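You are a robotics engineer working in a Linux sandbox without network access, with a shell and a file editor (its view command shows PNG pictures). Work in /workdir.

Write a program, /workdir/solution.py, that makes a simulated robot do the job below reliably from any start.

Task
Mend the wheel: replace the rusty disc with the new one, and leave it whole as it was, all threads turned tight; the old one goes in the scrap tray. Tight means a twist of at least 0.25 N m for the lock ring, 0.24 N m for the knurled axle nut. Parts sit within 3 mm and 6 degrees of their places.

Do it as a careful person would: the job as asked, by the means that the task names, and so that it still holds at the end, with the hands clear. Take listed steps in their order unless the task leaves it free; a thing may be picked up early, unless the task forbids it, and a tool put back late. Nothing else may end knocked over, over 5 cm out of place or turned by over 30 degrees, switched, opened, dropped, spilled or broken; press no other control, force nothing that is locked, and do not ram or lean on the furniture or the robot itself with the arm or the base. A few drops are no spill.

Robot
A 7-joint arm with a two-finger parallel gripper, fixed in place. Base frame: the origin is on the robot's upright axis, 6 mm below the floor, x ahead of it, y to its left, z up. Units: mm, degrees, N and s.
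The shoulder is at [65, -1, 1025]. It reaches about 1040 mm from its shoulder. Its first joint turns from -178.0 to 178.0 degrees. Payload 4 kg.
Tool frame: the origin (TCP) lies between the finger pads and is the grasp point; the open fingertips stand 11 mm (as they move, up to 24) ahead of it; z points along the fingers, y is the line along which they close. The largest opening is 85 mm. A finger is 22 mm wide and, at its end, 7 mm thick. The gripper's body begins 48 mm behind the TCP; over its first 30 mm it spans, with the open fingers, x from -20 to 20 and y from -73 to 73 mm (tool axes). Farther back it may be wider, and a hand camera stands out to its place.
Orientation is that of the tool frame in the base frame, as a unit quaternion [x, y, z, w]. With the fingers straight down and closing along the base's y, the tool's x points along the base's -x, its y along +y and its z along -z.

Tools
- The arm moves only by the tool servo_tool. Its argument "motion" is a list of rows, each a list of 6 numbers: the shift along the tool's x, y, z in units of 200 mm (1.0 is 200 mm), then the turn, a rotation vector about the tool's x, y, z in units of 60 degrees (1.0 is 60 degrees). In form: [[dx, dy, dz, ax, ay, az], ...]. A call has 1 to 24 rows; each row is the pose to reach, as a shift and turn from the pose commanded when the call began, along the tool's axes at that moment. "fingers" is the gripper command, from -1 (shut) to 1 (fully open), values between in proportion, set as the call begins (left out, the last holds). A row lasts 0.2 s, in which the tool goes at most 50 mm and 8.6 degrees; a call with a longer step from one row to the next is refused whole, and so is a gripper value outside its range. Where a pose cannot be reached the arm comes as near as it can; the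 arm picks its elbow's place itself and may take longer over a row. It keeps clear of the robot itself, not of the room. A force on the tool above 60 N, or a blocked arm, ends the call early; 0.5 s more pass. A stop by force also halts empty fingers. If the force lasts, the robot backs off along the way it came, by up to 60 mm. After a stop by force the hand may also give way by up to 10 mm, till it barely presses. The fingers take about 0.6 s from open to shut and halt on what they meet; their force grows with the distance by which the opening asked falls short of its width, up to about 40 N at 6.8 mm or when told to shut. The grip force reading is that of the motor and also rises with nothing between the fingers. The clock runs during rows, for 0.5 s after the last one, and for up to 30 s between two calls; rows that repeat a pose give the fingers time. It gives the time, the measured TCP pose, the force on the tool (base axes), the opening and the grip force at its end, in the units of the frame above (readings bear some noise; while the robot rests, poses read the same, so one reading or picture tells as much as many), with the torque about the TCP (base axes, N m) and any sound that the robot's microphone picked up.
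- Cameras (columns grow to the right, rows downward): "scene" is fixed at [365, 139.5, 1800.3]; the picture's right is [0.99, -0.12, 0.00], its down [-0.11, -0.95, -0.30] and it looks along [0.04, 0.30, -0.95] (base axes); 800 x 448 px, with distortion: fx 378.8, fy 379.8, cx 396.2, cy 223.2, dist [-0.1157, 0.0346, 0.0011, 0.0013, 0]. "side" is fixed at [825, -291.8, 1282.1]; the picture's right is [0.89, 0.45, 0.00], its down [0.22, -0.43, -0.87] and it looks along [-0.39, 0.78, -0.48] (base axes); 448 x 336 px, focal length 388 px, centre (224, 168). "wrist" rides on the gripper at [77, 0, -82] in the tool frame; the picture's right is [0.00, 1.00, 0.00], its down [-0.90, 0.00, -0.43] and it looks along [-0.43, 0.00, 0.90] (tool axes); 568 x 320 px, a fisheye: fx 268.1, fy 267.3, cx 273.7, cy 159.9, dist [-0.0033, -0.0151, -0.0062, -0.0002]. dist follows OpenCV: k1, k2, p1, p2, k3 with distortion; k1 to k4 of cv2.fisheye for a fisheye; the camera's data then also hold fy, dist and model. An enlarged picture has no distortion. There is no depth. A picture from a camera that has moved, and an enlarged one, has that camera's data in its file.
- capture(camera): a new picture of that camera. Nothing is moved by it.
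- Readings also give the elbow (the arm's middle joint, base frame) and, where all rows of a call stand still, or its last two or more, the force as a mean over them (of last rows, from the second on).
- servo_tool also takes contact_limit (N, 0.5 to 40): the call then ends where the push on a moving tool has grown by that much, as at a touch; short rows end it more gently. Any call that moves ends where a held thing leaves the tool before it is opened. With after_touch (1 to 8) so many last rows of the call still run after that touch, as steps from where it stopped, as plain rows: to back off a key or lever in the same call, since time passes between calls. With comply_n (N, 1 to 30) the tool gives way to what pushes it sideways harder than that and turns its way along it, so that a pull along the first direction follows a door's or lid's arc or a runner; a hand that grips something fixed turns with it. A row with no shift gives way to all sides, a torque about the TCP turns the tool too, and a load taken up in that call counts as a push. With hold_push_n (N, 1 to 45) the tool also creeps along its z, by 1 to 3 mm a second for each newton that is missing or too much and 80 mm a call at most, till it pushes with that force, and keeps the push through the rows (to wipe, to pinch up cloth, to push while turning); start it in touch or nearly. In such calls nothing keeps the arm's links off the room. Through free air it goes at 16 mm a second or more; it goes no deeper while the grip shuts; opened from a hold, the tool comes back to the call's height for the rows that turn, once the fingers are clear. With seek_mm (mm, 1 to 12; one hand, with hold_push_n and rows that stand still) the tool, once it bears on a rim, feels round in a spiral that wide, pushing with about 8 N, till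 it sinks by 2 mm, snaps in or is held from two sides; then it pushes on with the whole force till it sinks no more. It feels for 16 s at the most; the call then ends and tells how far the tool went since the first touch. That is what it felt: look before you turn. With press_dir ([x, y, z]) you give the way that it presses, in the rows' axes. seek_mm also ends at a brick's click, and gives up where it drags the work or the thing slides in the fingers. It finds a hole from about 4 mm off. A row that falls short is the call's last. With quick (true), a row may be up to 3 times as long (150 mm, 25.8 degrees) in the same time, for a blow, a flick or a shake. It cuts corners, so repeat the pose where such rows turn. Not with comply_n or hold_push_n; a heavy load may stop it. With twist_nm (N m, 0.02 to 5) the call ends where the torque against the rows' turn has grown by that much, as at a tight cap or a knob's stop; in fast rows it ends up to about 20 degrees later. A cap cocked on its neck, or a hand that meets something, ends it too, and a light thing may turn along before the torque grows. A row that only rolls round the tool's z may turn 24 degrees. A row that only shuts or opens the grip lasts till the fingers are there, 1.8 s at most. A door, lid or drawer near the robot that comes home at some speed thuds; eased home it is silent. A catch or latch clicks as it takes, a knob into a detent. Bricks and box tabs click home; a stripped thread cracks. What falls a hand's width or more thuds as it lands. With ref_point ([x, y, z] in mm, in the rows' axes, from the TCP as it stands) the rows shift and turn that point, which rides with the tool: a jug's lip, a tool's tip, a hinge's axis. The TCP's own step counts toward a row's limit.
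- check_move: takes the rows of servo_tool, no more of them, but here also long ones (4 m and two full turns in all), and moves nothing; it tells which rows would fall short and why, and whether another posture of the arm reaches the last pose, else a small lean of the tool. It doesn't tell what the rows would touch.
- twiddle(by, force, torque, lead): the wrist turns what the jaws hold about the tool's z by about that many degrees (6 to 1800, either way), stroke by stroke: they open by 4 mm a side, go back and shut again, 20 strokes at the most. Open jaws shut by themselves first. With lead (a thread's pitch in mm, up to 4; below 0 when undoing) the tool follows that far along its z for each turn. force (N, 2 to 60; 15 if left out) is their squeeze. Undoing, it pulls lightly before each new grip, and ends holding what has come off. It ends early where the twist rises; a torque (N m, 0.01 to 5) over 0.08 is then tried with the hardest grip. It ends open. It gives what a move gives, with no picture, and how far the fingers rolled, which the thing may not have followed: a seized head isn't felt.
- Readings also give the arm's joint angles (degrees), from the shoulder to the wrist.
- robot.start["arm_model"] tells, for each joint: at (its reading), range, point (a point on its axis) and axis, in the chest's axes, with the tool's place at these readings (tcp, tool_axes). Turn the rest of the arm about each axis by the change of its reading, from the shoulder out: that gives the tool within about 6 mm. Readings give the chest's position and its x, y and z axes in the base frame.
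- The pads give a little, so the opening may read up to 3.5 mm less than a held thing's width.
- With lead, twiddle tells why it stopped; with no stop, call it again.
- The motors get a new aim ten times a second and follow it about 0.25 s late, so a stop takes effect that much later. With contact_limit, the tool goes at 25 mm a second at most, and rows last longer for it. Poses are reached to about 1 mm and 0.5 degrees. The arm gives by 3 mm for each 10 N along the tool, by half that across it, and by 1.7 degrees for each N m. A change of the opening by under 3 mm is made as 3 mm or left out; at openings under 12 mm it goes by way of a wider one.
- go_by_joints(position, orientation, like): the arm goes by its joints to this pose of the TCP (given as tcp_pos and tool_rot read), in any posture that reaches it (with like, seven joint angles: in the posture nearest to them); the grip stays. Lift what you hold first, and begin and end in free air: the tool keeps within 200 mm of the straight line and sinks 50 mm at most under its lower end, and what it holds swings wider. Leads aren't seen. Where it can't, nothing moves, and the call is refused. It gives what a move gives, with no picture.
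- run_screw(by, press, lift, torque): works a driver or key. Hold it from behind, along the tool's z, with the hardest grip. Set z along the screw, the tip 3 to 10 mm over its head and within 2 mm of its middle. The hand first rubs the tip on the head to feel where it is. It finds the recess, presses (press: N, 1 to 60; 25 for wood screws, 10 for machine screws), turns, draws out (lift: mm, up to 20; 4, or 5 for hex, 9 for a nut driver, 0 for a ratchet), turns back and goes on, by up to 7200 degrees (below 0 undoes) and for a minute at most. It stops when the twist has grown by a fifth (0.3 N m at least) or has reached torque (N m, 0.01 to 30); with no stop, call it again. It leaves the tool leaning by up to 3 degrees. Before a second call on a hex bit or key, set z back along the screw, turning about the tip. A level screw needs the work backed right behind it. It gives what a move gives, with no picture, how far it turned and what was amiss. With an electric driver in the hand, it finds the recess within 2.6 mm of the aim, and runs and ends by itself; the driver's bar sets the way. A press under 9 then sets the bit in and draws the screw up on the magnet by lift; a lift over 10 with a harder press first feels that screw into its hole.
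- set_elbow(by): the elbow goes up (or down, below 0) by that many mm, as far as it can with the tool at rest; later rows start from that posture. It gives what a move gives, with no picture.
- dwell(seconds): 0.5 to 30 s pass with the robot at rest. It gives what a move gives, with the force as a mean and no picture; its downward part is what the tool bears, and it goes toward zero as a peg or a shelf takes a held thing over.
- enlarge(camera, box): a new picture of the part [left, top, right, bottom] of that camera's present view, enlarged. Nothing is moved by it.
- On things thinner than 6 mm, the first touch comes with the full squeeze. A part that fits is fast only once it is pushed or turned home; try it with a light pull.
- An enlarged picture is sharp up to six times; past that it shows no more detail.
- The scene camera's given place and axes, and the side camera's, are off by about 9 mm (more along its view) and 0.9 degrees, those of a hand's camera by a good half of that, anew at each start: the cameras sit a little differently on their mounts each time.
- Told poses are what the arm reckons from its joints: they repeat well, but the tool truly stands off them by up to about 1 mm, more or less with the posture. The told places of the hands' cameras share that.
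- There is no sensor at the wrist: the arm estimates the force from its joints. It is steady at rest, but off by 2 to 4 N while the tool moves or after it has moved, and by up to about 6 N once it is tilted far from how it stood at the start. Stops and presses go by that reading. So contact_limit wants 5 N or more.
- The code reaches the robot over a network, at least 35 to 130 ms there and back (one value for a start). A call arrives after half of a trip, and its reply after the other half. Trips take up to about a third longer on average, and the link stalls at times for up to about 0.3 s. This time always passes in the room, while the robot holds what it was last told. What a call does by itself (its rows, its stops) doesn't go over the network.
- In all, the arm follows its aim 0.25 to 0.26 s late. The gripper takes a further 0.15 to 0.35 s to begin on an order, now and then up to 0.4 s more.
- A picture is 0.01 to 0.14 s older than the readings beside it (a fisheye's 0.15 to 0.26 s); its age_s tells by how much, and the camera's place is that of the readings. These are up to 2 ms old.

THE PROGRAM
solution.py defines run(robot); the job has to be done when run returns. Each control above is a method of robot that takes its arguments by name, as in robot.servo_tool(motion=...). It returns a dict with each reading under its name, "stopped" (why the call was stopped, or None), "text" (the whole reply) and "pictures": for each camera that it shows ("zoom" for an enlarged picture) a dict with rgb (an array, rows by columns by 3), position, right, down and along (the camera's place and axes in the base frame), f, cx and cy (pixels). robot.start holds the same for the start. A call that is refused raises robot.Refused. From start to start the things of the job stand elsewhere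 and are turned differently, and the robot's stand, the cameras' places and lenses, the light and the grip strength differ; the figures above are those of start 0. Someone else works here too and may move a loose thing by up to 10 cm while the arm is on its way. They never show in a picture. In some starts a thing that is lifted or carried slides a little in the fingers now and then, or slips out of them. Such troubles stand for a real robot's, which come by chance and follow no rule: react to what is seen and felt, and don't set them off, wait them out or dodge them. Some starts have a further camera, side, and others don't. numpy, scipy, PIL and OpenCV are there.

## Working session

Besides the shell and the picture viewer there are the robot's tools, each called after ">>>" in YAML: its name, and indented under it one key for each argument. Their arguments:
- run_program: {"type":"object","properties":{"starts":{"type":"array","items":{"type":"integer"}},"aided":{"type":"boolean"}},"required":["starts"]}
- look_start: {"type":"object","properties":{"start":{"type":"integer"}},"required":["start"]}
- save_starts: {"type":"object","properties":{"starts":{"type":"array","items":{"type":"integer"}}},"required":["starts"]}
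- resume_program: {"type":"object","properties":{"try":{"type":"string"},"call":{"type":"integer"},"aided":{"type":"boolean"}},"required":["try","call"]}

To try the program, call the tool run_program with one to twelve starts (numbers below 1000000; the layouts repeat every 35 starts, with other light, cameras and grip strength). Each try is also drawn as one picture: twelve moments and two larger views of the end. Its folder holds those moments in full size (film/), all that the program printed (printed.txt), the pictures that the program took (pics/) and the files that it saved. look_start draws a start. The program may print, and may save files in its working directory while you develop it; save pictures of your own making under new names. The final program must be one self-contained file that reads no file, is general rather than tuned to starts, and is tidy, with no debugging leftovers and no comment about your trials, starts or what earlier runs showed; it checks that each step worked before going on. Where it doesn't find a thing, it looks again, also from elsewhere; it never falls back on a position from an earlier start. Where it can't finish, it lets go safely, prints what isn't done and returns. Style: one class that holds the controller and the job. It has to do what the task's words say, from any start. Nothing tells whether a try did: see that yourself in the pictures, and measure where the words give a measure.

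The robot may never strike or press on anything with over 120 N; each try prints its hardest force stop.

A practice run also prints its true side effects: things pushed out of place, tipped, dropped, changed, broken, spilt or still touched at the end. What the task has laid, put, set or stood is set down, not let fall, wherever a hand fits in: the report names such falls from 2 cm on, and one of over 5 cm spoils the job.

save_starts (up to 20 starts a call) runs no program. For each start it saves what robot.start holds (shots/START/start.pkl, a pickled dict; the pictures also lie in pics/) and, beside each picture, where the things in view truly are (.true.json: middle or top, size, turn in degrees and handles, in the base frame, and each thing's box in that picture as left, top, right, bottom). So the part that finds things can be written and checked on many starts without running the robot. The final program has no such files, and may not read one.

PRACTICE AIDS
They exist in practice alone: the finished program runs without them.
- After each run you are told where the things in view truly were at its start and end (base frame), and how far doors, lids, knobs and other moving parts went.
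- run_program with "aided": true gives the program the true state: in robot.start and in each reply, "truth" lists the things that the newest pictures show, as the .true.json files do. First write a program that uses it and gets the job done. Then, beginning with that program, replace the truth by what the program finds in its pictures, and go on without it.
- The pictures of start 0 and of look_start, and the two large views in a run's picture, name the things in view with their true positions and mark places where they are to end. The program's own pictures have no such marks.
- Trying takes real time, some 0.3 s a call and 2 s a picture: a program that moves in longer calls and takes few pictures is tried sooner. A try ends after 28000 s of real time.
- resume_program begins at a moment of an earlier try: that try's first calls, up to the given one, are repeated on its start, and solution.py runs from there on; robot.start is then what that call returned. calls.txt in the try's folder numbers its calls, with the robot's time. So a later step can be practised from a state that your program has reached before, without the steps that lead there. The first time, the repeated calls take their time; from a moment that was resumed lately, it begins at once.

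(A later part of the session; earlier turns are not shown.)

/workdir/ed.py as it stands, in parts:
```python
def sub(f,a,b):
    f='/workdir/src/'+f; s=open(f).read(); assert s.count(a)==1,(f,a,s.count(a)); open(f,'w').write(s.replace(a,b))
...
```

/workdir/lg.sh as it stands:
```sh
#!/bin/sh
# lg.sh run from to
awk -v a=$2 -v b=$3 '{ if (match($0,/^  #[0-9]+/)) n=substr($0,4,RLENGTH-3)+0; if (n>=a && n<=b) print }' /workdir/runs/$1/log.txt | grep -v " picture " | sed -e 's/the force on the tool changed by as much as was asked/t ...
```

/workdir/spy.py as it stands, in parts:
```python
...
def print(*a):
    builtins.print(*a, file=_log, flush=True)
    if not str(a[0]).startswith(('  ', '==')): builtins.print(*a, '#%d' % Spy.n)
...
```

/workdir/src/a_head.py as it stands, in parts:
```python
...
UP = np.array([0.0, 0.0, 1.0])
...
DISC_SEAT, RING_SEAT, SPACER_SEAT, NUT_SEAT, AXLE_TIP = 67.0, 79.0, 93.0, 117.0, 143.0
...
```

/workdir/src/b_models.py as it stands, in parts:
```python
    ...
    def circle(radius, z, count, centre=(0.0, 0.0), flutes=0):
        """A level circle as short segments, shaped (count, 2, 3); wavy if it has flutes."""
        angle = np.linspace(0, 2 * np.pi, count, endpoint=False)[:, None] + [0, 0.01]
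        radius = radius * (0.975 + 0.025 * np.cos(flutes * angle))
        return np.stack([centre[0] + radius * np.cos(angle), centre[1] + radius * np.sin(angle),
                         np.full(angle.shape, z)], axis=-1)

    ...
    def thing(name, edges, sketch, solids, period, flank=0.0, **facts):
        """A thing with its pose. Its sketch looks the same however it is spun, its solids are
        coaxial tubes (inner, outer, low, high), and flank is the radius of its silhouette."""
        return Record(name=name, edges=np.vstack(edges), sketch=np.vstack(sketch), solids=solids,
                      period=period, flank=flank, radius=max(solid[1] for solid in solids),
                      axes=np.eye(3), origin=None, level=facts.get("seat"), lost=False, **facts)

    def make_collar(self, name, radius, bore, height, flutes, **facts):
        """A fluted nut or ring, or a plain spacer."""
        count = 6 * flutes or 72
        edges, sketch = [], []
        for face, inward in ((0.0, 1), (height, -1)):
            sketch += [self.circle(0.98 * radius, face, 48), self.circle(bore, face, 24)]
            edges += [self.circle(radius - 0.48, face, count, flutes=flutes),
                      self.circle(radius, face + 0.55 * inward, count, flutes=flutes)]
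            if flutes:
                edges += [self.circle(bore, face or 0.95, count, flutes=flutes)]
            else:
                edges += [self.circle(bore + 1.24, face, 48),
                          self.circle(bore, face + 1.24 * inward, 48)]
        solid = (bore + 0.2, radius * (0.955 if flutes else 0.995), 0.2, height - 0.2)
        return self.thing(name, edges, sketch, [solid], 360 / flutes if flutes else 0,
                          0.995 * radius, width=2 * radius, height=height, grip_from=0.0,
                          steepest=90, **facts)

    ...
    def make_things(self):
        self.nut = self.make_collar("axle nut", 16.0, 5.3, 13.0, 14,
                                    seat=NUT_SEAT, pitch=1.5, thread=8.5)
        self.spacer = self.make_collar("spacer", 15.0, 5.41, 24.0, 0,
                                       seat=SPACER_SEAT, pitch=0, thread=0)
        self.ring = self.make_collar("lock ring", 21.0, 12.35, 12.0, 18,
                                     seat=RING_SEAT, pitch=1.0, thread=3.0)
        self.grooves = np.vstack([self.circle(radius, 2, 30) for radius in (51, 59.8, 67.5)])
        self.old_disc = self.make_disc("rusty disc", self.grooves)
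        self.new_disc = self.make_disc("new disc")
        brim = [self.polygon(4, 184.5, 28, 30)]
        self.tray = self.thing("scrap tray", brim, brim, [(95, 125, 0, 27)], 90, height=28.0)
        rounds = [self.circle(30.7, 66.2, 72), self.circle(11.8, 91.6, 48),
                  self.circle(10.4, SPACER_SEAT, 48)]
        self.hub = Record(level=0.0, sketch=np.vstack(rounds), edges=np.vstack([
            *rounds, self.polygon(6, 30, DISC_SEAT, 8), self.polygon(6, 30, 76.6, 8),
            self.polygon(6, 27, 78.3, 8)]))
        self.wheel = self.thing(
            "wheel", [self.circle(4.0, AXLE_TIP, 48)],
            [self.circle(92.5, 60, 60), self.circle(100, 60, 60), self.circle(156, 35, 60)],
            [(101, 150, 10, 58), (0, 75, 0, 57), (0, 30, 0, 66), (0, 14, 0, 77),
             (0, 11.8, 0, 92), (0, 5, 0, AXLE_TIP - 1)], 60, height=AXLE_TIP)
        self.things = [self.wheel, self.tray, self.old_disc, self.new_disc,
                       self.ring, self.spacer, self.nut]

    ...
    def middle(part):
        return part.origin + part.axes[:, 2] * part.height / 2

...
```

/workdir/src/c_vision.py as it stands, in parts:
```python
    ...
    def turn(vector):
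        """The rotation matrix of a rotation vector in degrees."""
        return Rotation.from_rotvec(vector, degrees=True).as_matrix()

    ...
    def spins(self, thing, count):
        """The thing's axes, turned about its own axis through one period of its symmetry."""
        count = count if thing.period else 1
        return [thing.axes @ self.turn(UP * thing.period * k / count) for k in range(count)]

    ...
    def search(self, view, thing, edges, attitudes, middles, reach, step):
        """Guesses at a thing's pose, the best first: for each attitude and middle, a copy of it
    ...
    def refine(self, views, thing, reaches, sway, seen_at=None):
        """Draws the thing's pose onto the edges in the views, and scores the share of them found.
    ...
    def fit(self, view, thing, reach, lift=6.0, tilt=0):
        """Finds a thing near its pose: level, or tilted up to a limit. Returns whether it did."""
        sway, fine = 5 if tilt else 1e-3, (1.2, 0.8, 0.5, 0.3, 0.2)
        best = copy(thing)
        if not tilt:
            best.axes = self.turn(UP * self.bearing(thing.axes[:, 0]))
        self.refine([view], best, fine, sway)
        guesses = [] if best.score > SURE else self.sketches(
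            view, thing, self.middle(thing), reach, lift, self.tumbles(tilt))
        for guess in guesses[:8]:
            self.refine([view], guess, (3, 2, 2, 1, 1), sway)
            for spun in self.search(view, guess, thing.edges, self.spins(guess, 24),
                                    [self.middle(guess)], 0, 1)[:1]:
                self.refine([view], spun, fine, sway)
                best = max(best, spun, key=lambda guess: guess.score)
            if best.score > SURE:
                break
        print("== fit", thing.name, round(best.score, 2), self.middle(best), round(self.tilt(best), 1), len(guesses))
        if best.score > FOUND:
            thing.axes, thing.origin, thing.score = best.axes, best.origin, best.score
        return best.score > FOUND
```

View /workdir/pics/a.png

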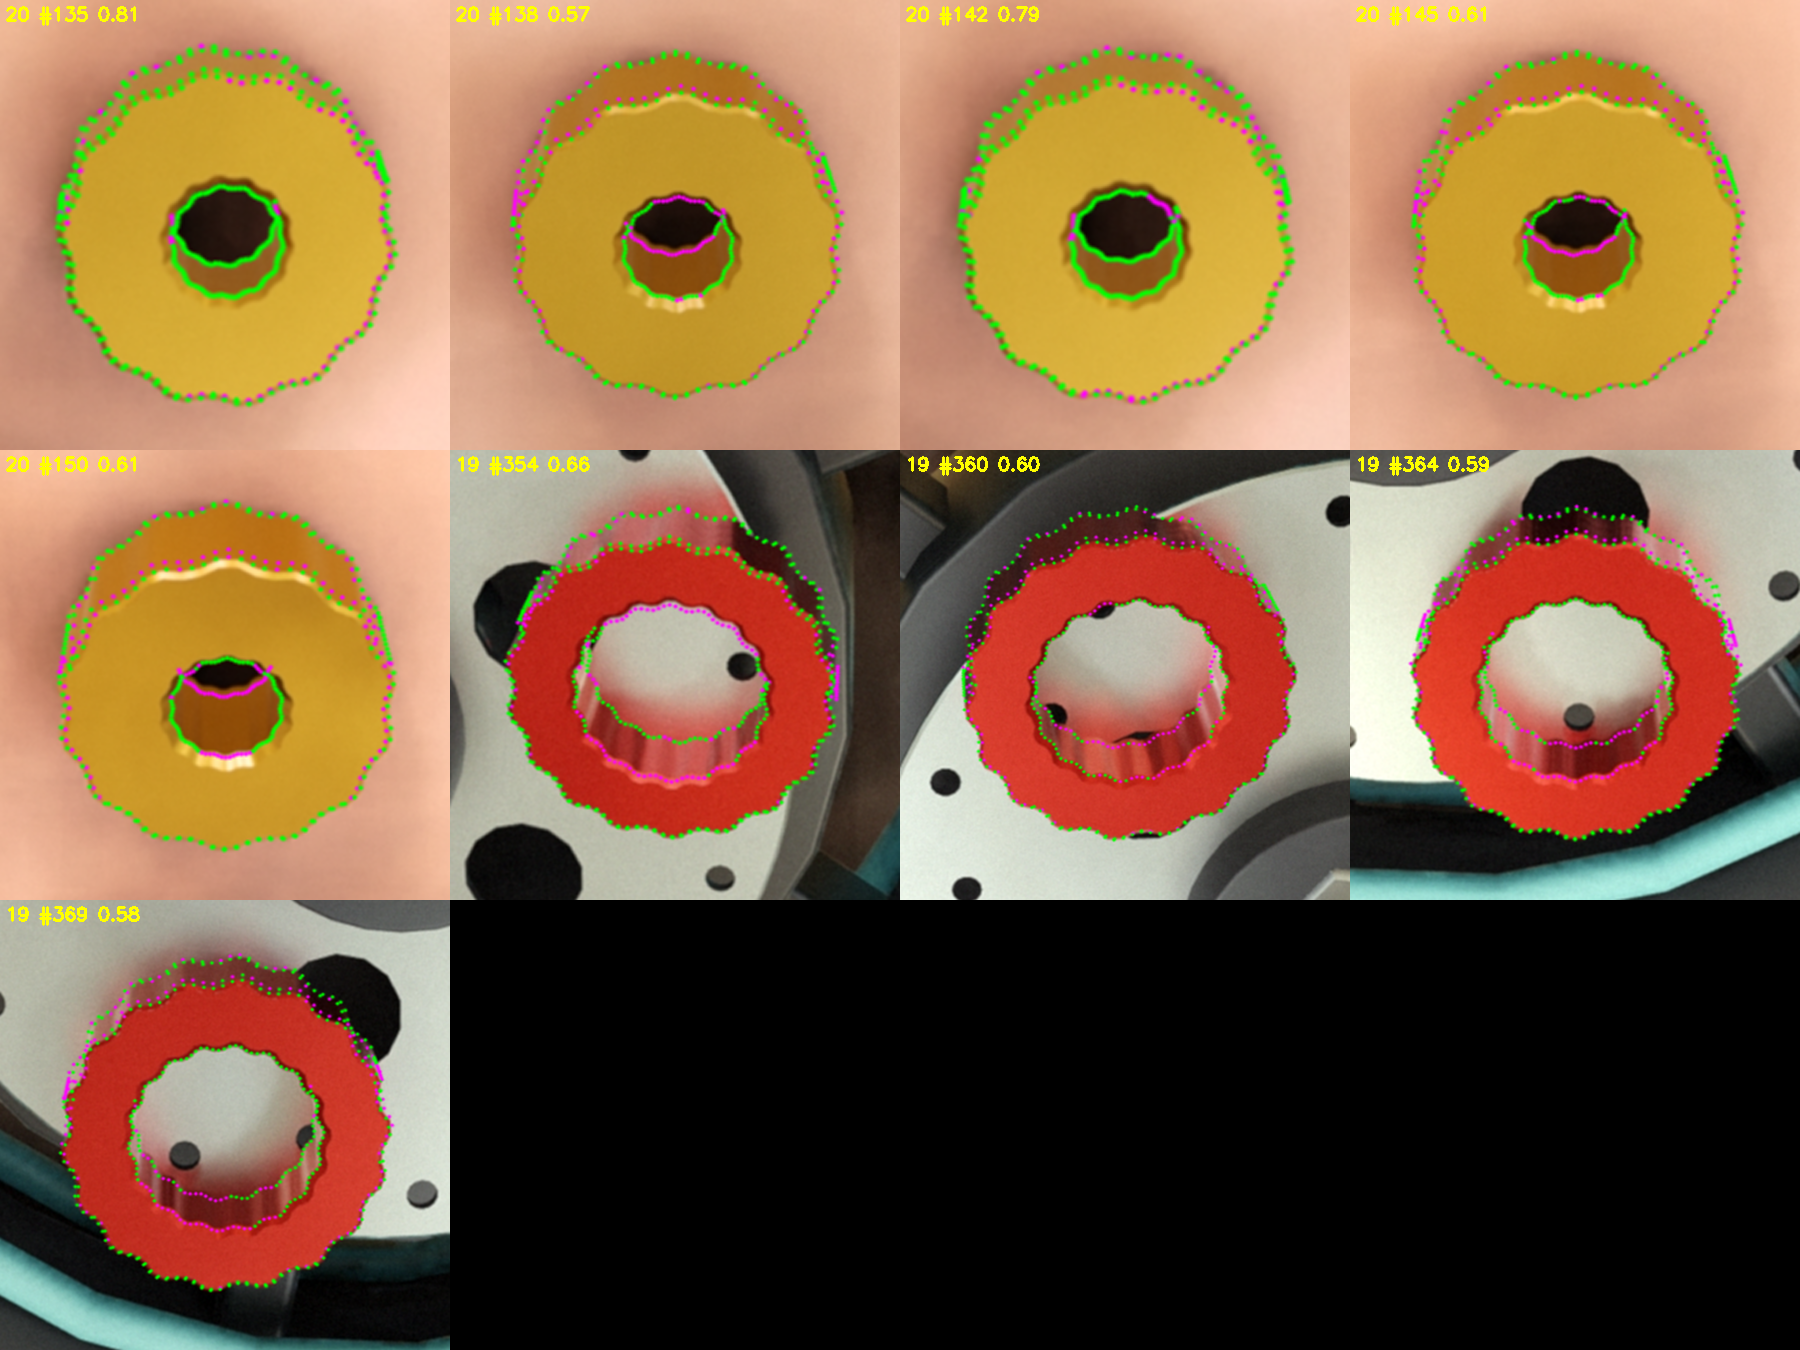

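```bash
cd /workdir && ls runs/020_start22; tail -12 runs/020_start22/log.txt | cut -c1-330; python3 - <<'E'
import re,glob
for f in sorted(glob.glob('/workdir/runs/01[0-9]_*/log.txt')):
    L=open(f).read().split('\n')
    for i,l in enumerate(L):
        if 'held thing left' in l:
            tr=[x.strip() for x in L[max(0,i-6):i] if 'truth' in x]
            after=[x.strip() for x in L[i:i+8] if 'truth' in x]
            print(f.split('/')[-2], L[i-1].split('y')[0].strip(), '|', tr[-1][6:] if tr else '', '|', after[-1][6:] if after else '', l.split('|')[1][:20])
E
```

```text
calls.txt
film
film.png
log.txt
pics
printed.txt
solution.py
state.pkl
views.pkl
  #606 1060s [383.2, 434.1, 884.4] y27.4 [0.1 0.1] F [-0.4, -0.9, 1.6] Tz 0.1 g 59.2 0.1 {'fingers': 0.39}
  #607 1061s [383.3, 434.0, 922.5] y27.4 [0.1 0.2] F [1.0, -1.0, 0.9] Tz -0.15 g 59.2 0.0 
  #608 1062s [382.8, 434.2, 972.3] y27.4 [0.1 0.2] F [0.9, -0.8, 0.7] Tz -0.14 g 59.2 0.0 
  cpu 173.224671407 cal [ 0.26 -0.86  2.29 -0.72  0.08 -0.06]
   {'name': 'rear scooter wheel', 'centre': [383.0, 434.0, 813.0], 'size': [312.0, 312.0, 143.0], 'yaw': -50.0, 'tilt': 0, 'foot_top_z': [741.0, 884.0]}
   {'name': 'new disc', 'centre': [384.0, 434.0, 814.0], 'size': [135.0, 135.0, 12.0], 'yaw': -49.0, 'tilt': 0, 'foot_top_z': [808.0, 820.0]}
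   {'name': 'axle spacer', 'centre': [383.0, 434.0, 846.0], 'size': [29.0, 29.0, 24.0], 'yaw': -43.0, 'tilt': 0, 'foot_top_z': [834.0, 858.0]}
   {'name': 'lock ring', 'centre': [383.0, 434.0, 826.0], 'size': [41.0, 41.0, 12.0], 'yaw': -18.0, 'tilt': 0, 'foot_top_z': [820.0, 832.0]}
   {'name': 'knurled axle nut', 'centre': [383.0, 434.0, 865.0], 'size': [31.0, 31.0, 13.0], 'yaw': 148.0, 'tilt': 180, 'foot_top_z': [858.0, 871.0]}
   {'name': 'rusty disc', 'centre': [623.0, 257.0, 751.0], 'size': [135.0, 135.0, 12.0], 'yaw': -79.0, 'tilt': 0, 'foot_top_z': [745.0, 757.0]}
   {'name': 'scrap tray', 'centre': [621.0, 257.0, 755.0], 'size': [190.0, 190.0, 28.0], 'yaw': -43.0, 'tilt': 0, 'foot_top_z': [741.0, 769.0]}
   {'name': 'leaflet', 'centre': [594.0, 672.0, 874.0], 'size': [420.0, 193.0, 265.0], 'yaw': -47.0, 'tilt': 0, 'foot_top_z': [741.0, 1007.0]}
017_start10 #225 378s [436.4, 555.3, 841.8] | new disc [434.0, 557.0, 744.0] 125.0 0 |   stopped in row 4: t
017_start13 #172 280s [575.6, 373.6, 920.4] | lock ring [576.0, 373.0, 827.0] -158.0 0 |   stopped in row 3: t
017_start4 #192 312s [496.6, 352.5, 918.9] | rusty disc [496.0, 353.0, 815.0] -35.0 0 |   stopped in row 4: t
017_start8 | heard: thud | axle spacer [505.0, 482.0, 916.0] -27.0 0 |   stopped in row 8: t
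018_start0 #219 359s [540.9, 379.6, 853.3] | rusty disc [530.0, 395.0, 789.0] -72.0 33 |   stopped in row 14: 
018_start10 #118 193s [568.0, 286.3, 919.0] | knurled axle nut [568.0, 286.0, 880.0] 84.0 16 |   stopped in row 2: t
018_start11 #277 454s [216.6, 688.7, 821.3] | new disc [216.0, 688.0, 738.0] 98.0 0 |   stopped in row 4: t
018_start8 #223 358s [505.7, 481.7, 909.4] | rusty disc [506.0, 481.0, 822.0] -28.0 0 |   stopped in row 5: t
019_start0 #219 370s [436.8, 534.8, 930.5] | rusty disc [438.0, 535.0, 826.0] -55.0 14 |   stopped in row 6: t
019_start10 #222 377s [659.5, 130.2, 846.2] | rusty disc [657.0, 129.0, 776.0] -94.0 30 |   stopped in row 14: 
019_start10 #249 425s [662.3, 120.0, 872.6] | rusty disc [659.0, 122.0, 774.0] -94.0 28 |   stopped in row 5: t
019_start10 #297 506s [452.3, 428.2, 842.3] | new disc [435.0, 471.0, 751.0] 98.0 6 |   stopped in row 10: 
019_start10 #456 769s [392.5, 411.6, 842.2] | knurled axle nut [397.0, 427.0, 744.0] -115.0 0 |   stopped in row 5: t
019_start11 #347 599s [632.0, 382.0, 836.6] | axle spacer [626.0, 377.0, 744.0] -157.0 0 |   stopped in row 5: t
019_start4 #214 354s [656.8, 136.1, 850.2] | rusty disc [657.0, 134.0, 773.0] -58.0 17 |   stopped in row 20: 
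019_start4 | heard: thud | rusty disc [706.0, 71.0, 753.0] 1.0 0 |   stopped in row 8: t
```

```bash
cd /workdir && ./lg.sh 020_start17 120 260 | grep -v "^ #" | cut -c1-140 | head -70
```

```text
== fit wheel 0.87 [561.13 243.69 820.65] 0.0 0
== fit axle nut 0.85 [560.88 243.58 881.47] 0.0 0
== level axle nut 125.89 [-0.26 -0.11] 0.7 -159.1
 truth knurled axle nut [562.0, 244.0, 889.0] 71.0 0
 truth knurled axle nut [562.0, 244.0, 910.0] 71.0 0
== pose 0.6 [551.89 459.4 774.91] 73 0
 truth knurled axle nut [557.0, 332.0, 881.0] 23.0 0
 truth knurled axle nut [584.0, 328.0, 803.0] 63.0 141
DROP ('axle nut', False) [([584.0, 328.0, 803.0], 141)] wheel [561. 244. 749.]
Trying again: the axle nut slipped out of the fingers.
== likely [(0.69, array([610., 307., 744.])), (0.69, array([585., 329., 807.])), (0.63, array([541., 284., 879.])), (0.34, array([750., 540.
== fit axle nut 0.38 [602.61 315.89 762.9 ] 26.8 210
== fit axle nut 0.52 [583.72 326.24 801.73] 37.2 210
== fit axle nut 0.31 [541.86 284.19 881.39] 5.5 210
== fit axle nut 0.08 [743.56 540.52 765.15] 3.0 210
== likely [(0.82, array([586., 336., 822.])), (0.62, array([378., 491., 771.])), (0.47, array([718., -11., 750.])), (0.45, array([729., -62.
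== fit axle nut 0.67 [584.21 328.2 802.16] 20.0 210
== pose 106.1 [585.78 334.51 821.24] 76 -15
== fit axle nut 0.74 [583.91 326.82 802.76] 38.7 210
== pose 133.4 [584.95 331.07 825.25] 76 5
== fit axle nut 0.57 [584.29 328.28 800.84] 16.3 210
Trying again: the axle nut is not where it was.
== likely [(0.69, array([584., 331., 805.])), (0.6, array([566., 247., 879.])), (0.59, array([375., 497., 770.])), (0.55, array([584., 276.,
== fit axle nut 0.57 [583.97 326.47 802.57] 37.8 210
== fit axle nut 0.32 [560.13 241.07 867.68] 43.3 210
== fit axle nut 0.24 [378.67 488.91 774.78] 72.4 210
== fit axle nut 0.26 [582.72 273.32 872.37] 24.4 210
== likely [(0.7, array([583., 326., 805.])), (0.63, array([827., 498., 748.])), (0.56, array([551., 278., 879.])), (0.54, array([558., 258.,
== fit axle nut 0.49 [583.93 326.89 802.78] 35.4 210
== fit axle nut 0.75 [881.74 520.82 698.04] 11.3 210
== fit axle nut 0.25 [549.25 283.24 896.72] 12.6 210
== fit axle nut 0.26 [560.28 247.79 879.43] 52.8 210
== likely [(0.76, array([566., 246., 879.])), (0.53, array([584., 326., 806.])), (0.49, array([890., 361., 769.])), (0.46, array([886., 408.
== fit axle nut 0.6 [561.29 242.92 855.29] 1.4 210
== fit axle nut 0.58 [583.66 325.55 804.03] 42.9 210
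== fit axle nut 0.3 [874.38 356.64 782.78] 27.4 210
== fit axle nut 0.32 [872.71 401.48 767.23] 26.7 210
== likely [(0.7, array([564., 239., 863.])), (0.55, array([900., 381., 768.])), (0.47, array([915., 390., 759.])), (0.46, array([918., 196.,
== fit axle nut 0.41 [562.4 240.76 860.09] 17.1 210
== fit axle nut 0.39 [920.84 395.22 751.75] 73.5 210
== fit axle nut 0.43 [913.49 391.16 757.6 ] 73.7 210
== fit axle nut 0.32 [889.76 193.84 788.61] 54.4 210
== likely [(0.66, array([376., 484., 769.])), (0.64, array([565., 247., 863.])), (0.63, array([585., 327., 805.])), (0.38, array([731., -70.
== fit axle nut 0.31 [384.24 474.45 771.38] 14.3 210
== fit axle nut 0.31 [566.39 246.83 869.55] 12.3 210
== fit axle nut 0.54 [584.12 325.98 802.58] 42.5 210
== fit axle nut 0.31 [728.9 -71.92 744.9 ] 74.6 210
== likely [(0.69, array([560., 245., 863.])), (0.65, array([831., 518., 749.])), (0.61, array([582., 324., 806.])), (0.53, array([598., 340.
== fit axle nut 0.48 [565.41 241.25 850.82] 4.9 202
== fit axle nut 0.67 [885.09 555.11 702.85] 9.8 210
== fit axle nut 0.6 [583.99 326.21 802.28] 42.2 210
== fit axle nut 0.57 [584.04 326.2 802.36] 42.4 210
== likely [(0.59, array([350., 503., 775.])), (0.46, array([223., 825., 769.])), (0.38, array([351., 948., 750.])), (0.35, array([560., 345.
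== fit axle nut 0.21 [344.72 500.9 790.29] 34.0 210
== fit axle nut 0.38 [223.12 823.01 776.26] 72.9 210
== fit axle nut 0.19 [354.36 964.52 738.41] 82.4 210
== fit axle nut 0.6 [575.06 339.86 819.59] 76.4 206
== likely [(0.66, array([573., 343., 822.])), (0.61, array([362., 505., 775.])), (0.52, array([618., 290., 769.])), (0.42, array([633., 281.
== fit axle nut 0.74 [584.51 326.64 803.05] 38.8 210
== pose 134.9 [585.24 330.96 825.54] 81 5
== fit axle nut 0.57 [583.77 326.46 802.76] 38.0 210
Trying again: the axle nut is not where it was.
== likely [(0.68, array([584., 327., 805.])), (0.64, array([382., 499., 770.])), (0.59, array([566., 249., 879.])), (0.51, array([584., 276.
== fit axle nut 0.61 [583.53 326.72 801.79] 39.8 210
== pose 133.2 [582.77 323.73 819.3 ] 76 10
== fit axle nut 0.58 [583.98 326.53 802.86] 37.4 210
Trying again: the axle nut is not where it was.
== likely [(0.69, array([584., 331., 805.])), (0.58, array([377., 489., 770.])), (0.56, array([584., 274., 879.])), (0.55, array([566., 249.
== fit axle nut 0.56 [584.13 326.4 802.59] 37.8 210
== fit axle nut 0.26 [360.71 503.44 757.02] 71.9 210
```

```bash
cd /workdir && cp -r src src_v20 && cat ed.py && python3 - <<'E'
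from ed import *
sub('src/b_models.py','''            if flutes:
                edges += [self.circle(bore, face or 0.95, count, flutes=flutes)]
            else:
                edges += [self.circle(bore + 1.24, face, 48),
                          self.circle(bore, face + 1.24 * inward, 48)]
''','''            edges += [self.circle(bore, face + chamfer * inward, count, flutes=flutes)]
            if chamfer:
                edges += [self.circle(bore + chamfer, face, count, flutes=flutes)]
''')
sub('src/b_models.py','''    def make_collar(self, name, radius, bore, height, flutes, **facts):
        """A fluted nut or ring, or a plain spacer."""
        count = 6 * flutes or 72
        edges, sketch = [], []
        for face, inward in ((0.0, 1), (height, -1)):''','''    def make_collar(self, name, radius, bore, height, flutes, chamfers, **facts):
        """A fluted nut or ring, or a plain spacer, with its bore's lower and upper chamfers."""
        count = 6 * flutes or 60
        edges, sketch = [], []
        for face, inward, chamfer in zip((0.0, height), (1, -1), chamfers):''')
sub('src/b_models.py','16.0, 5.3, 13.0, 14,','16.0, 5.3, 13.0, 14, (0.95, 0),')
sub('src/b_models.py','15.0, 5.41, 24.0, 0,','15.0, 5.41, 24.0, 0, (1.24, 1.24),')
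sub('src/b_models.py','21.0, 12.35, 12.0, 18,','21.0, 12.35, 12.0, 18, (0.95, 0),')
sub('src/c_vision.py','''            for spun in self.search(view, guess, thing.edges, self.spins(guess, 24),
                                    [self.middle(guess)], 0, 1)[:1]:
                self.refine([view], spun, fine, sway)
                best = max(best, spun, key=lambda guess: guess.score)
''','''            for flip in (0, 180) if tilt >= 90 else (0,):
                attitudes = self.spins(guess, 24) @ self.turn([flip, 0, 0])
                for spun in self.search(view, guess, thing.edges, attitudes,
                                        [self.middle(guess)], 0, 1)[:1]:
                    self.refine([view], spun, fine, sway)
                    best = max(best, spun, key=lambda pose: pose.score + pose.axes[:, 2] @ favoured)
''')
sub('src/c_vision.py','''        best = copy(thing)
        if not tilt:''','''        best, favoured = copy(thing), 0.01 * (thing.axes[:, 2] + UP)
        if not tilt:''')
E
python3 t21.py nut:020_start20:135-150 ring:020_start19:354-372 nut:020_start17:130-150 | grep -v "^020"
```

```text
def sub(f,a,b):
    f='/workdir/src/'+f; s=open(f).read(); assert s.count(a)==1,(f,a,s.count(a)); open(f,'w').write(s.replace(a,b))
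def swap(f,start,end,new):
    f='/workdir/src/'+f; s=open(f).read(); a=s.index(start); b=s.index(end,a+1) if end else len(s); open(f,'w').write(s[:a]+new+s[b:])
== fit axle nut 0.81 [237.93 567.9  753.79] 1.0 210
== fit axle nut 0.57 [237.5  568.75 753.94] 3.1 210
== fit axle nut 0.79 [238.07 568.23 753.01] 1.1 210
== fit axle nut 0.61 [237.48 568.68 753.63] 3.1 210
== fit axle nut 0.61 [238.1  568.86 752.5 ] 3.4 210
== fit lock ring 0.66 [553.59 304.   811.61] 1.0 210
== fit lock ring 0.6 [552.79 303.61 810.94] 2.4 210
== fit lock ring 0.59 [552.64 304.95 811.47] 2.0 210
== fit lock ring 0.58 [552.25 304.5  811.66] 2.0 210
== fit axle nut 0.53 [583.62 326.32 802.09] 37.6 210
== fit axle nut 0.5 [583.92 326.09 801.21] 37.0 210
== fit axle nut 0.66 [584.22 328.24 802.29] 20.0 210
== fit axle nut 0.71 [584.09 327.63 801.49] 26.7 210
== fit axle nut 0.56 [584.28 328.18 800.5 ] 16.3 210Traceback (most recent call last):
  File "<stdin>", line 2, in <module>
  File "/workdir/ed.py", line 2, in sub
    f='/workdir/src/'+f; s=open(f).read(); assert s.count(a)==1,(f,a,s.count(a)); open(f,'w').write(s.replace(a,b))
                           ~~~~^^^
FileNotFoundError: [Errno 2] No such file or directory: '/workdir/src/src/b_models.py'
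```

View /workdir/pics/a.png

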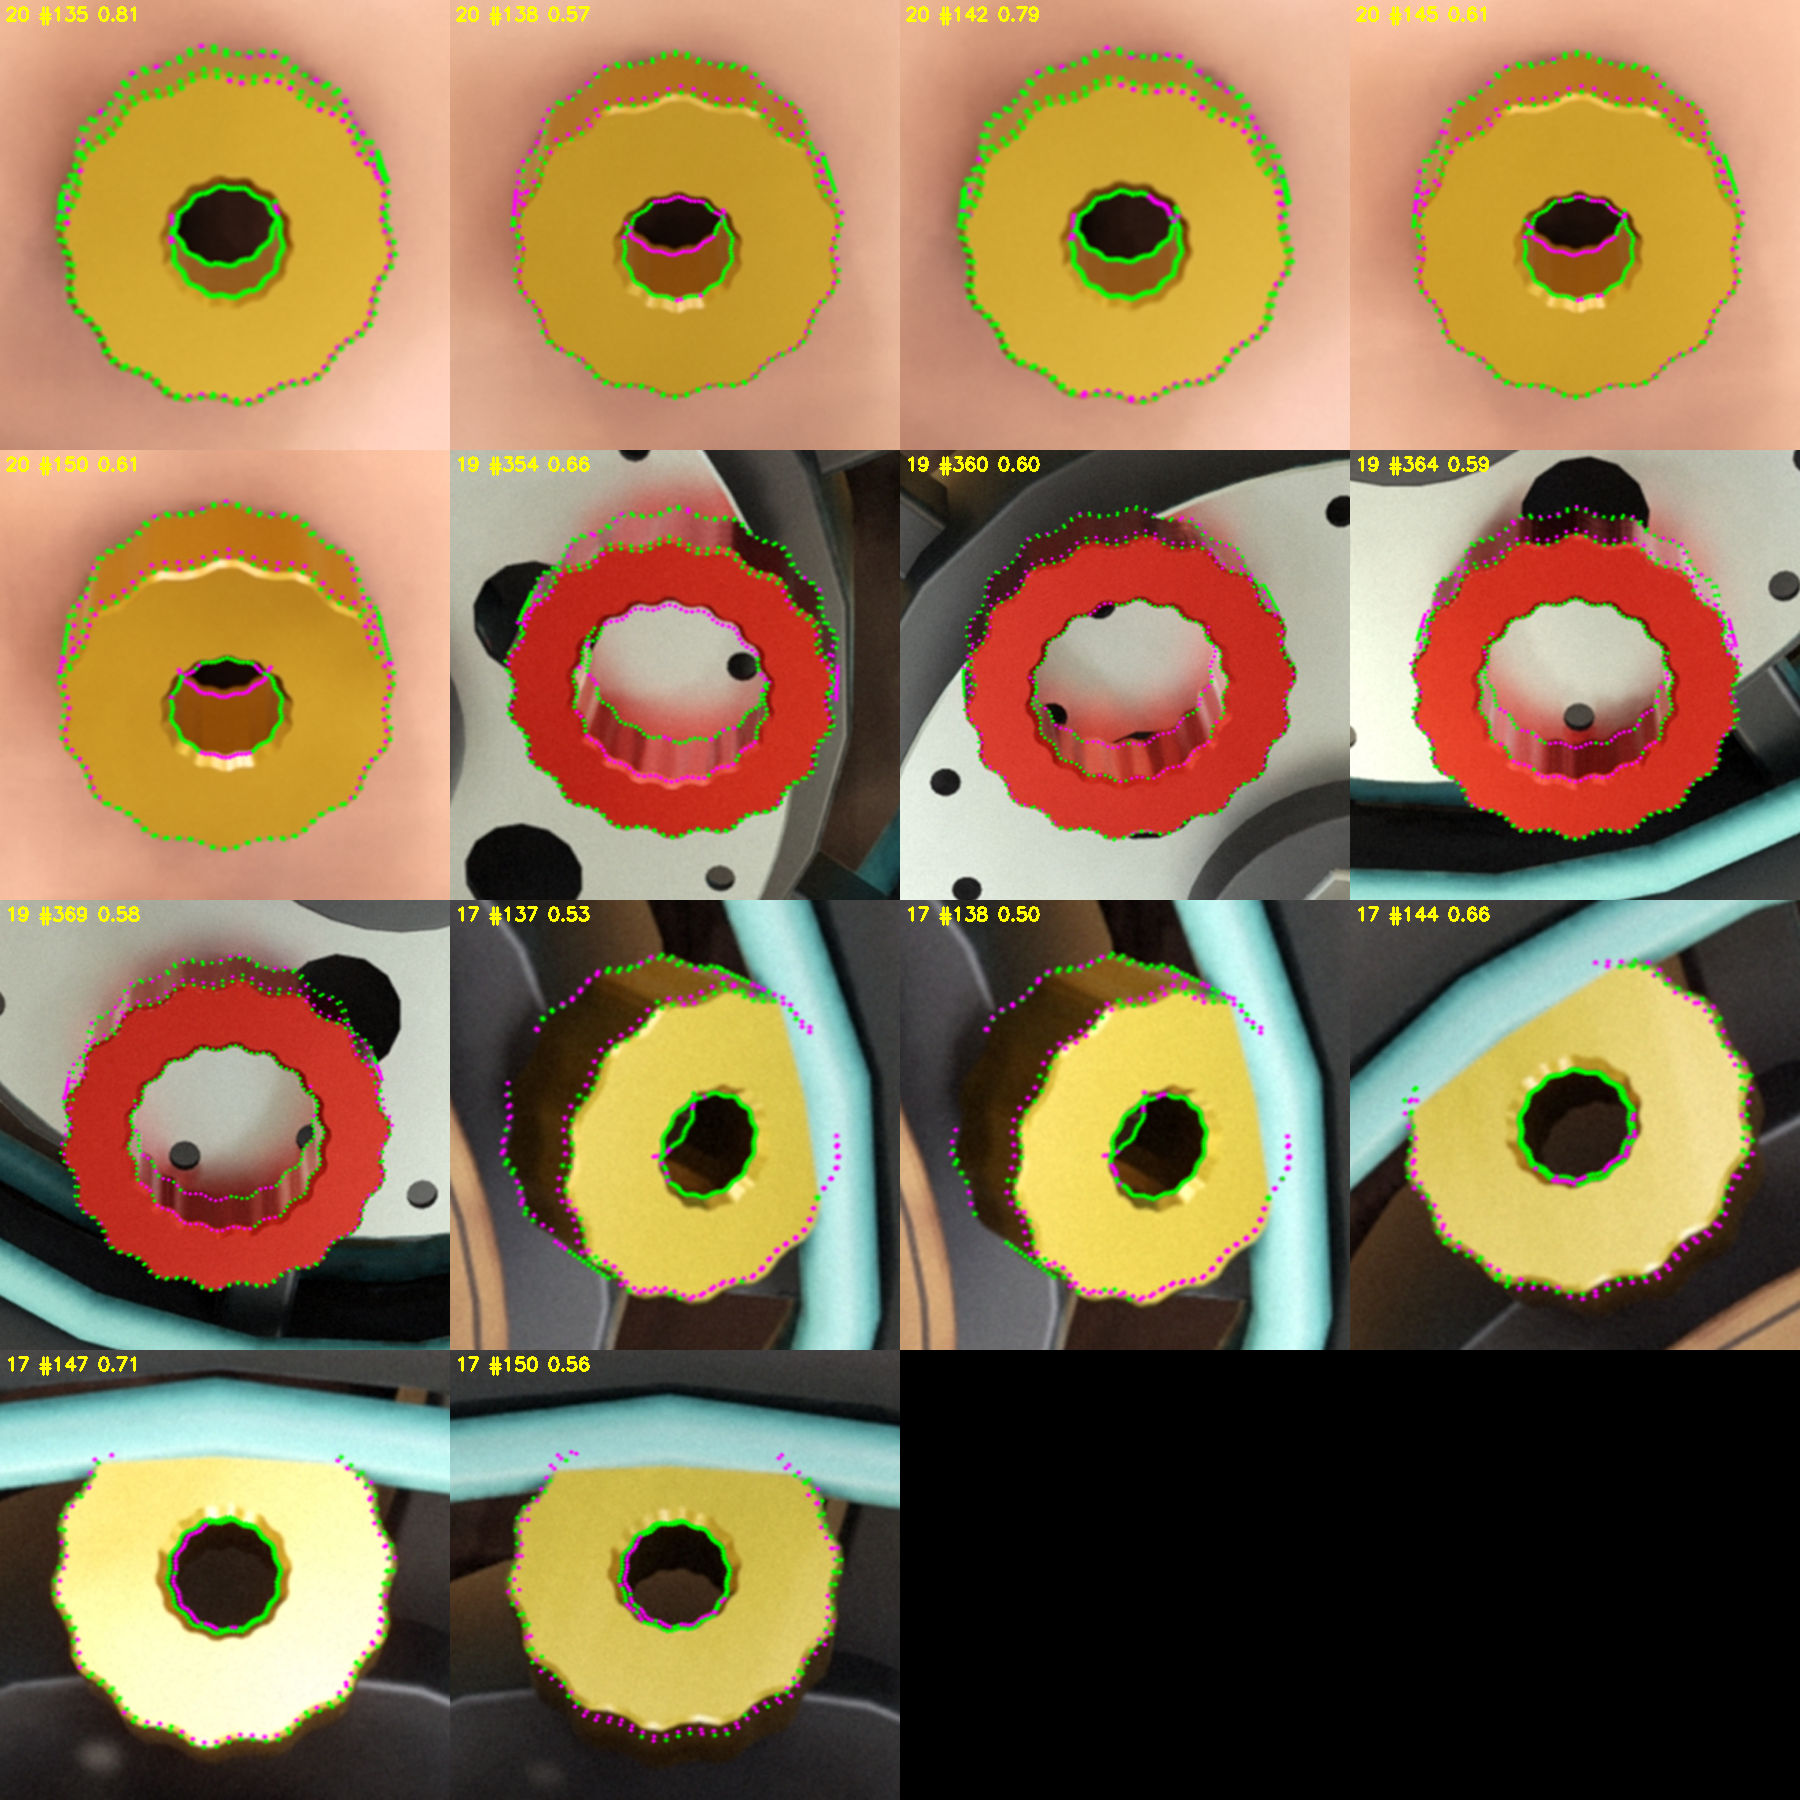

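```bash
cd /workdir && python3 - <<'E'
from ed import *
sub('b_models.py','''            if flutes:
                edges += [self.circle(bore, face or 0.95, count, flutes=flutes)]
            else:
                edges += [self.circle(bore + 1.24, face, 48),
                          self.circle(bore, face + 1.24 * inward, 48)]
''','''            edges += [self.circle(bore, face + chamfer * inward, count, flutes=flutes)]
            if chamfer:
                edges += [self.circle(bore + chamfer, face, count, flutes=flutes)]
''')
sub('b_models.py','''    def make_collar(self, name, radius, bore, height, flutes, **facts):
        """A fluted nut or ring, or a plain spacer."""
        count = 6 * flutes or 72
        edges, sketch = [], []
        for face, inward in ((0.0, 1), (height, -1)):''','''    def make_collar(self, name, radius, bore, height, flutes, chamfers, **facts):
        """A fluted nut or ring, or a plain spacer, with its bore's lower and upper chamfers."""
        count = 6 * flutes or 60
        edges, sketch = [], []
        for face, inward, chamfer in zip((0.0, height), (1, -1), chamfers):''')
sub('b_models.py','16.0, 5.3, 13.0, 14,','16.0, 5.3, 13.0, 14, (0.95, 0),')
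sub('b_models.py','15.0, 5.41, 24.0, 0,','15.0, 5.41, 24.0, 0, (1.24, 1.24),')
sub('b_models.py','21.0, 12.35, 12.0, 18,','21.0, 12.35, 12.0, 18, (0.95, 0),')
sub('b_models.py','''            [(101, 150, 10, 58), (0, 75, 0, 57), (0, 30, 0, 66), (0, 14, 0, 77),
             (0, 11.8, 0, 92), (0, 5, 0, AXLE_TIP - 1)], 60, height=AXLE_TIP)''','''            [(101, 150, 10, 58), (92, 102, 57, 62), (0, 75, 0, 57), (0, 30, 0, 66),
             (0, 14, 0, 77), (0, 11.8, 0, 92), (0, 5, 0, AXLE_TIP - 1)], 60, height=AXLE_TIP)''')
sub('c_vision.py','''            for spun in self.search(view, guess, thing.edges, self.spins(guess, 24),
                                    [self.middle(guess)], 0, 1)[:1]:
                self.refine([view], spun, fine, sway)
                best = max(best, spun, key=lambda guess: guess.score)
''','''            for flip in (0, 180) if tilt >= 90 else (0,):
                attitudes = self.spins(guess, 24) @ self.turn([flip, 0, 0])
                for spun in self.search(view, guess, thing.edges, attitudes,
                                        [self.middle(guess)], 0, 1)[:1]:
                    self.refine([view], spun, fine, sway)
                    best = max(best, spun, key=lambda pose: pose.score + pose.axes[:, 2] @ favoured)
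''')
sub('c_vision.py','''        best = copy(thing)
        if not tilt:''','''        best, favoured = copy(thing), 0.01 * (thing.axes[:, 2] + UP)
        if not tilt:''')
E
python3 t21.py nut:020_start20:135-150 ring:020_start19:354-372 nut:020_start17:130-200 | grep -v "^020"
```

```text
== fit axle nut 0.8 [237.93 567.9  753.79] 1.0 210
== fit axle nut 0.81 [237.95 568.61 753.13] 179.8 210
== fit axle nut 0.83 [238.18 568.25 753.32] 179.7 210
== fit axle nut 0.82 [237.91 568.53 752.82] 179.8 210
== fit axle nut 0.82 [238.09 568.87 752.85] 179.9 210
== fit lock ring 0.77 [553.46 303.98 811.51] 179.9 210
== fit lock ring 0.82 [552.82 303.56 811.42] 179.8 210
== fit lock ring 0.77 [552.66 304.63 811.11] 179.8 210
== fit lock ring 0.75 [552.58 304.42 811.15] 179.8 210
== fit axle nut 0.81 [583.07 327.55 804.6 ] 141.3 210
== fit axle nut 0.81 [582.98 327.6  804.75] 141.2 210
== fit axle nut 0.73 [584.59 329.72 805.31] 155.4 210
== fit axle nut 0.8 [584.31 328.98 804.13] 28.7 210
== fit axle nut 0.72 [584.1  327.46 804.13] 141.3 210
== fit axle nut 0.82 [584.54 327.27 804.88] 140.9 210
== fit axle nut 0.76 [583.73 327.06 803.99] 141.1 210
== fit axle nut 0.8 [583.84 326.15 805.32] 140.6 210
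== fit axle nut 0.75 [584.73 326.28 805.51] 140.9 210
== fit axle nut 0.81 [583.76 326.74 804.46] 141.0 210
== fit axle nut 0.79 [583.7  326.71 804.81] 141.0 210
== fit axle nut 0.26 [595.01 326.77 794.05] 132.8 130
```

```bash
cd /workdir && ./lg.sh 020_start16 20 29 | cut -c1-110; ./lg.sh 020_start16 160 230 | grep -v "^ #" | cut -c1-130 | head -42; python3 t21.py spacer:020_start16:163-260 | grep -v "^==" 
```

```text
== fit wheel 0.79 [644.78 199.98 817.75] 0.0 9
 #22 23s [559.1, 164.4, 926.0] y-27.0 [0.2 0.2] F [1.5, 1.7, 1.2] Tz 0.11 g 85.2 0.0 
== fit wheel 0.82 [645.61 189.99 815.7 ] 0.0 9
 #25 28s [556.7, 162.9, 925.6] y63.2 [ 0.3 -0.1] F [0.6, 0.9, 0.5] Tz -0.04 g 85.2 0.1 
== fit wheel 0.37 [661.64 186.72 811.8 ] 0.0 9
Trying again: the wheel was lost from view.
 #29 30s [557.3, 163.1, 959.7] y63.1 [-0.1 0.2] F [0.5, 1.7, 2.1] Tz 0.03 g 85.2 0.1 
== pose 1.2 [503.35 350.61 769.74] -22 0
 truth axle spacer [521.0, 333.0, 834.0] -115.0 0
 truth axle spacer [460.0, 400.0, 759.0] 103.0 90
 truth axle spacer [455.0, 422.0, 759.0] 103.0 90
DROP ('spacer', False) [([455.0, 422.0, 759.0], 90)] wheel [654. 196. 743.]
Trying again: the spacer slipped out of the fingers.
== likely [(0.81, array([603., 405., 775.])), (0.62, array([634., 236., 867.])), (0.56, array([499., 486., 758.])), (0.51, array([
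== fit spacer 0.51 [606.64 404.37 752.87] 3.3 210
== fit spacer 0.34 [631.74 246.96 876.29] 47.6 210
== fit spacer 0.25 [498.44 489.21 762.88] 44.8 210
== fit spacer 0.42 [671.43 109.81 819.62] 89.7 210
== likely [(0.76, array([603., 398., 758.])), (0.67, array([935., 374., 749.])), (0.63, array([501., 474., 772.])), (0.42, array([
== fit spacer 0.57 [609.88 408.13 741.11] 14.3 210
== fit spacer 0.39 [983.02 387.03 716. ] 46.6 210
== fit spacer 0.26 [495.37 469.04 776.19] 49.9 210
== fit spacer 0.38 [770.45 362.83 796.47] 49.1 210
== likely [(0.76, array([600., 403., 758.])), (0.58, array([498., 473., 774.])), (0.56, array([503., 486., 758.])), (0.45, array([
== fit spacer 0.62 [628.25 406.47 718.02] 10.0 210
== fit spacer 0.29 [488.88 466.17 786.51] 25.4 210
== fit spacer 0.28 [496.86 482.94 756.99] 3.1 210
== fit spacer 0.39 [706.36 349.77 843.78] 40.5 210
== likely [(0.71, array([635., 208., 878.])), (0.64, array([911., 383., 748.])), (0.54, array([984., 61., 749.])), (0.51, array([4
== fit spacer 0.39 [635.43 205.67 881.27] 20.0 210
== fit spacer 0.43 [957.99 403.27 710.28] 30.2 210
== fit spacer 0.3 [987.5 62.79 750.25] 75.2 210
== fit spacer 0.44 [417.92 127.11 761.51] 90.2 210
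== likely [(0.82, array([611., 399., 758.])), (0.74, array([673., 203., 878.])), (0.57, array([513., 472., 769.])), (0.54, array([
== fit spacer 0.58 [596.79 417.09 727.73] 21.4 210
== fit spacer 0.39 [672.7 203.84 877.68] 2.9 210
== fit spacer 0.33 [536.76 449.44 788.96] 46.2 210
== fit spacer 0.29 [614.47 389.92 768.59] 28.6 210
== likely [(0.72, array([651., 173., 878.])), (0.66, array([610., 391., 758.])), (0.52, array([956., 243., 769.])), (0.52, array([
== fit spacer 0.39 [648.78 174.87 881.53] 18.5 210
== fit spacer 0.5 [609.29 391.7 758.67] 0.6 210
== fit spacer 0.46 [940.49 230.66 782.81] 47.8 210
== fit spacer 0.43 [620.48 332.49 820.65] 47.3 210
== likely [(0.55, array([395., 792., 768.])), (0.54, array([502., 485., 775.])), (0.5, array([455., 426., 775.])), (0.49, array([3
== fit spacer 0.48 [391.05 809.76 753.76] 90.6 210
== fit spacer 0.26 [500.48 490.57 762.97] 60.2 210
== fit spacer 0.4 [455.17 417.81 760.54] 83.5 210
== fit spacer 0.5 [389.98 698.96 795.57] 90.0 210
== likely [(0.79, array([604., 407., 758.])), (0.55, array([497., 490., 774.])), (0.54, array([494., 496., 758.])), (0.51, array([
020_start16 214 true tilt 90 err [ 0.91 -6.25  3.54] shown 0.61
020_start16 222 true tilt 90 err [-1.64 -2.22 -0.26] shown 0.55
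020_start16 242 true tilt 90 err [ 2. -2.  1.] shown 0.0Traceback (most recent call last):
  File "/workdir/t21.py", line 29, in <module>
    cv2.putText(im,f'{run[-2:]} #{c} {th.score:.2f}',(5,20),0,0.6,(0,255,255),2); ims.append(im)
                                      ^^^^^^^^
AttributeError: 'types.SimpleNamespace' object has no attribute 'score'
```

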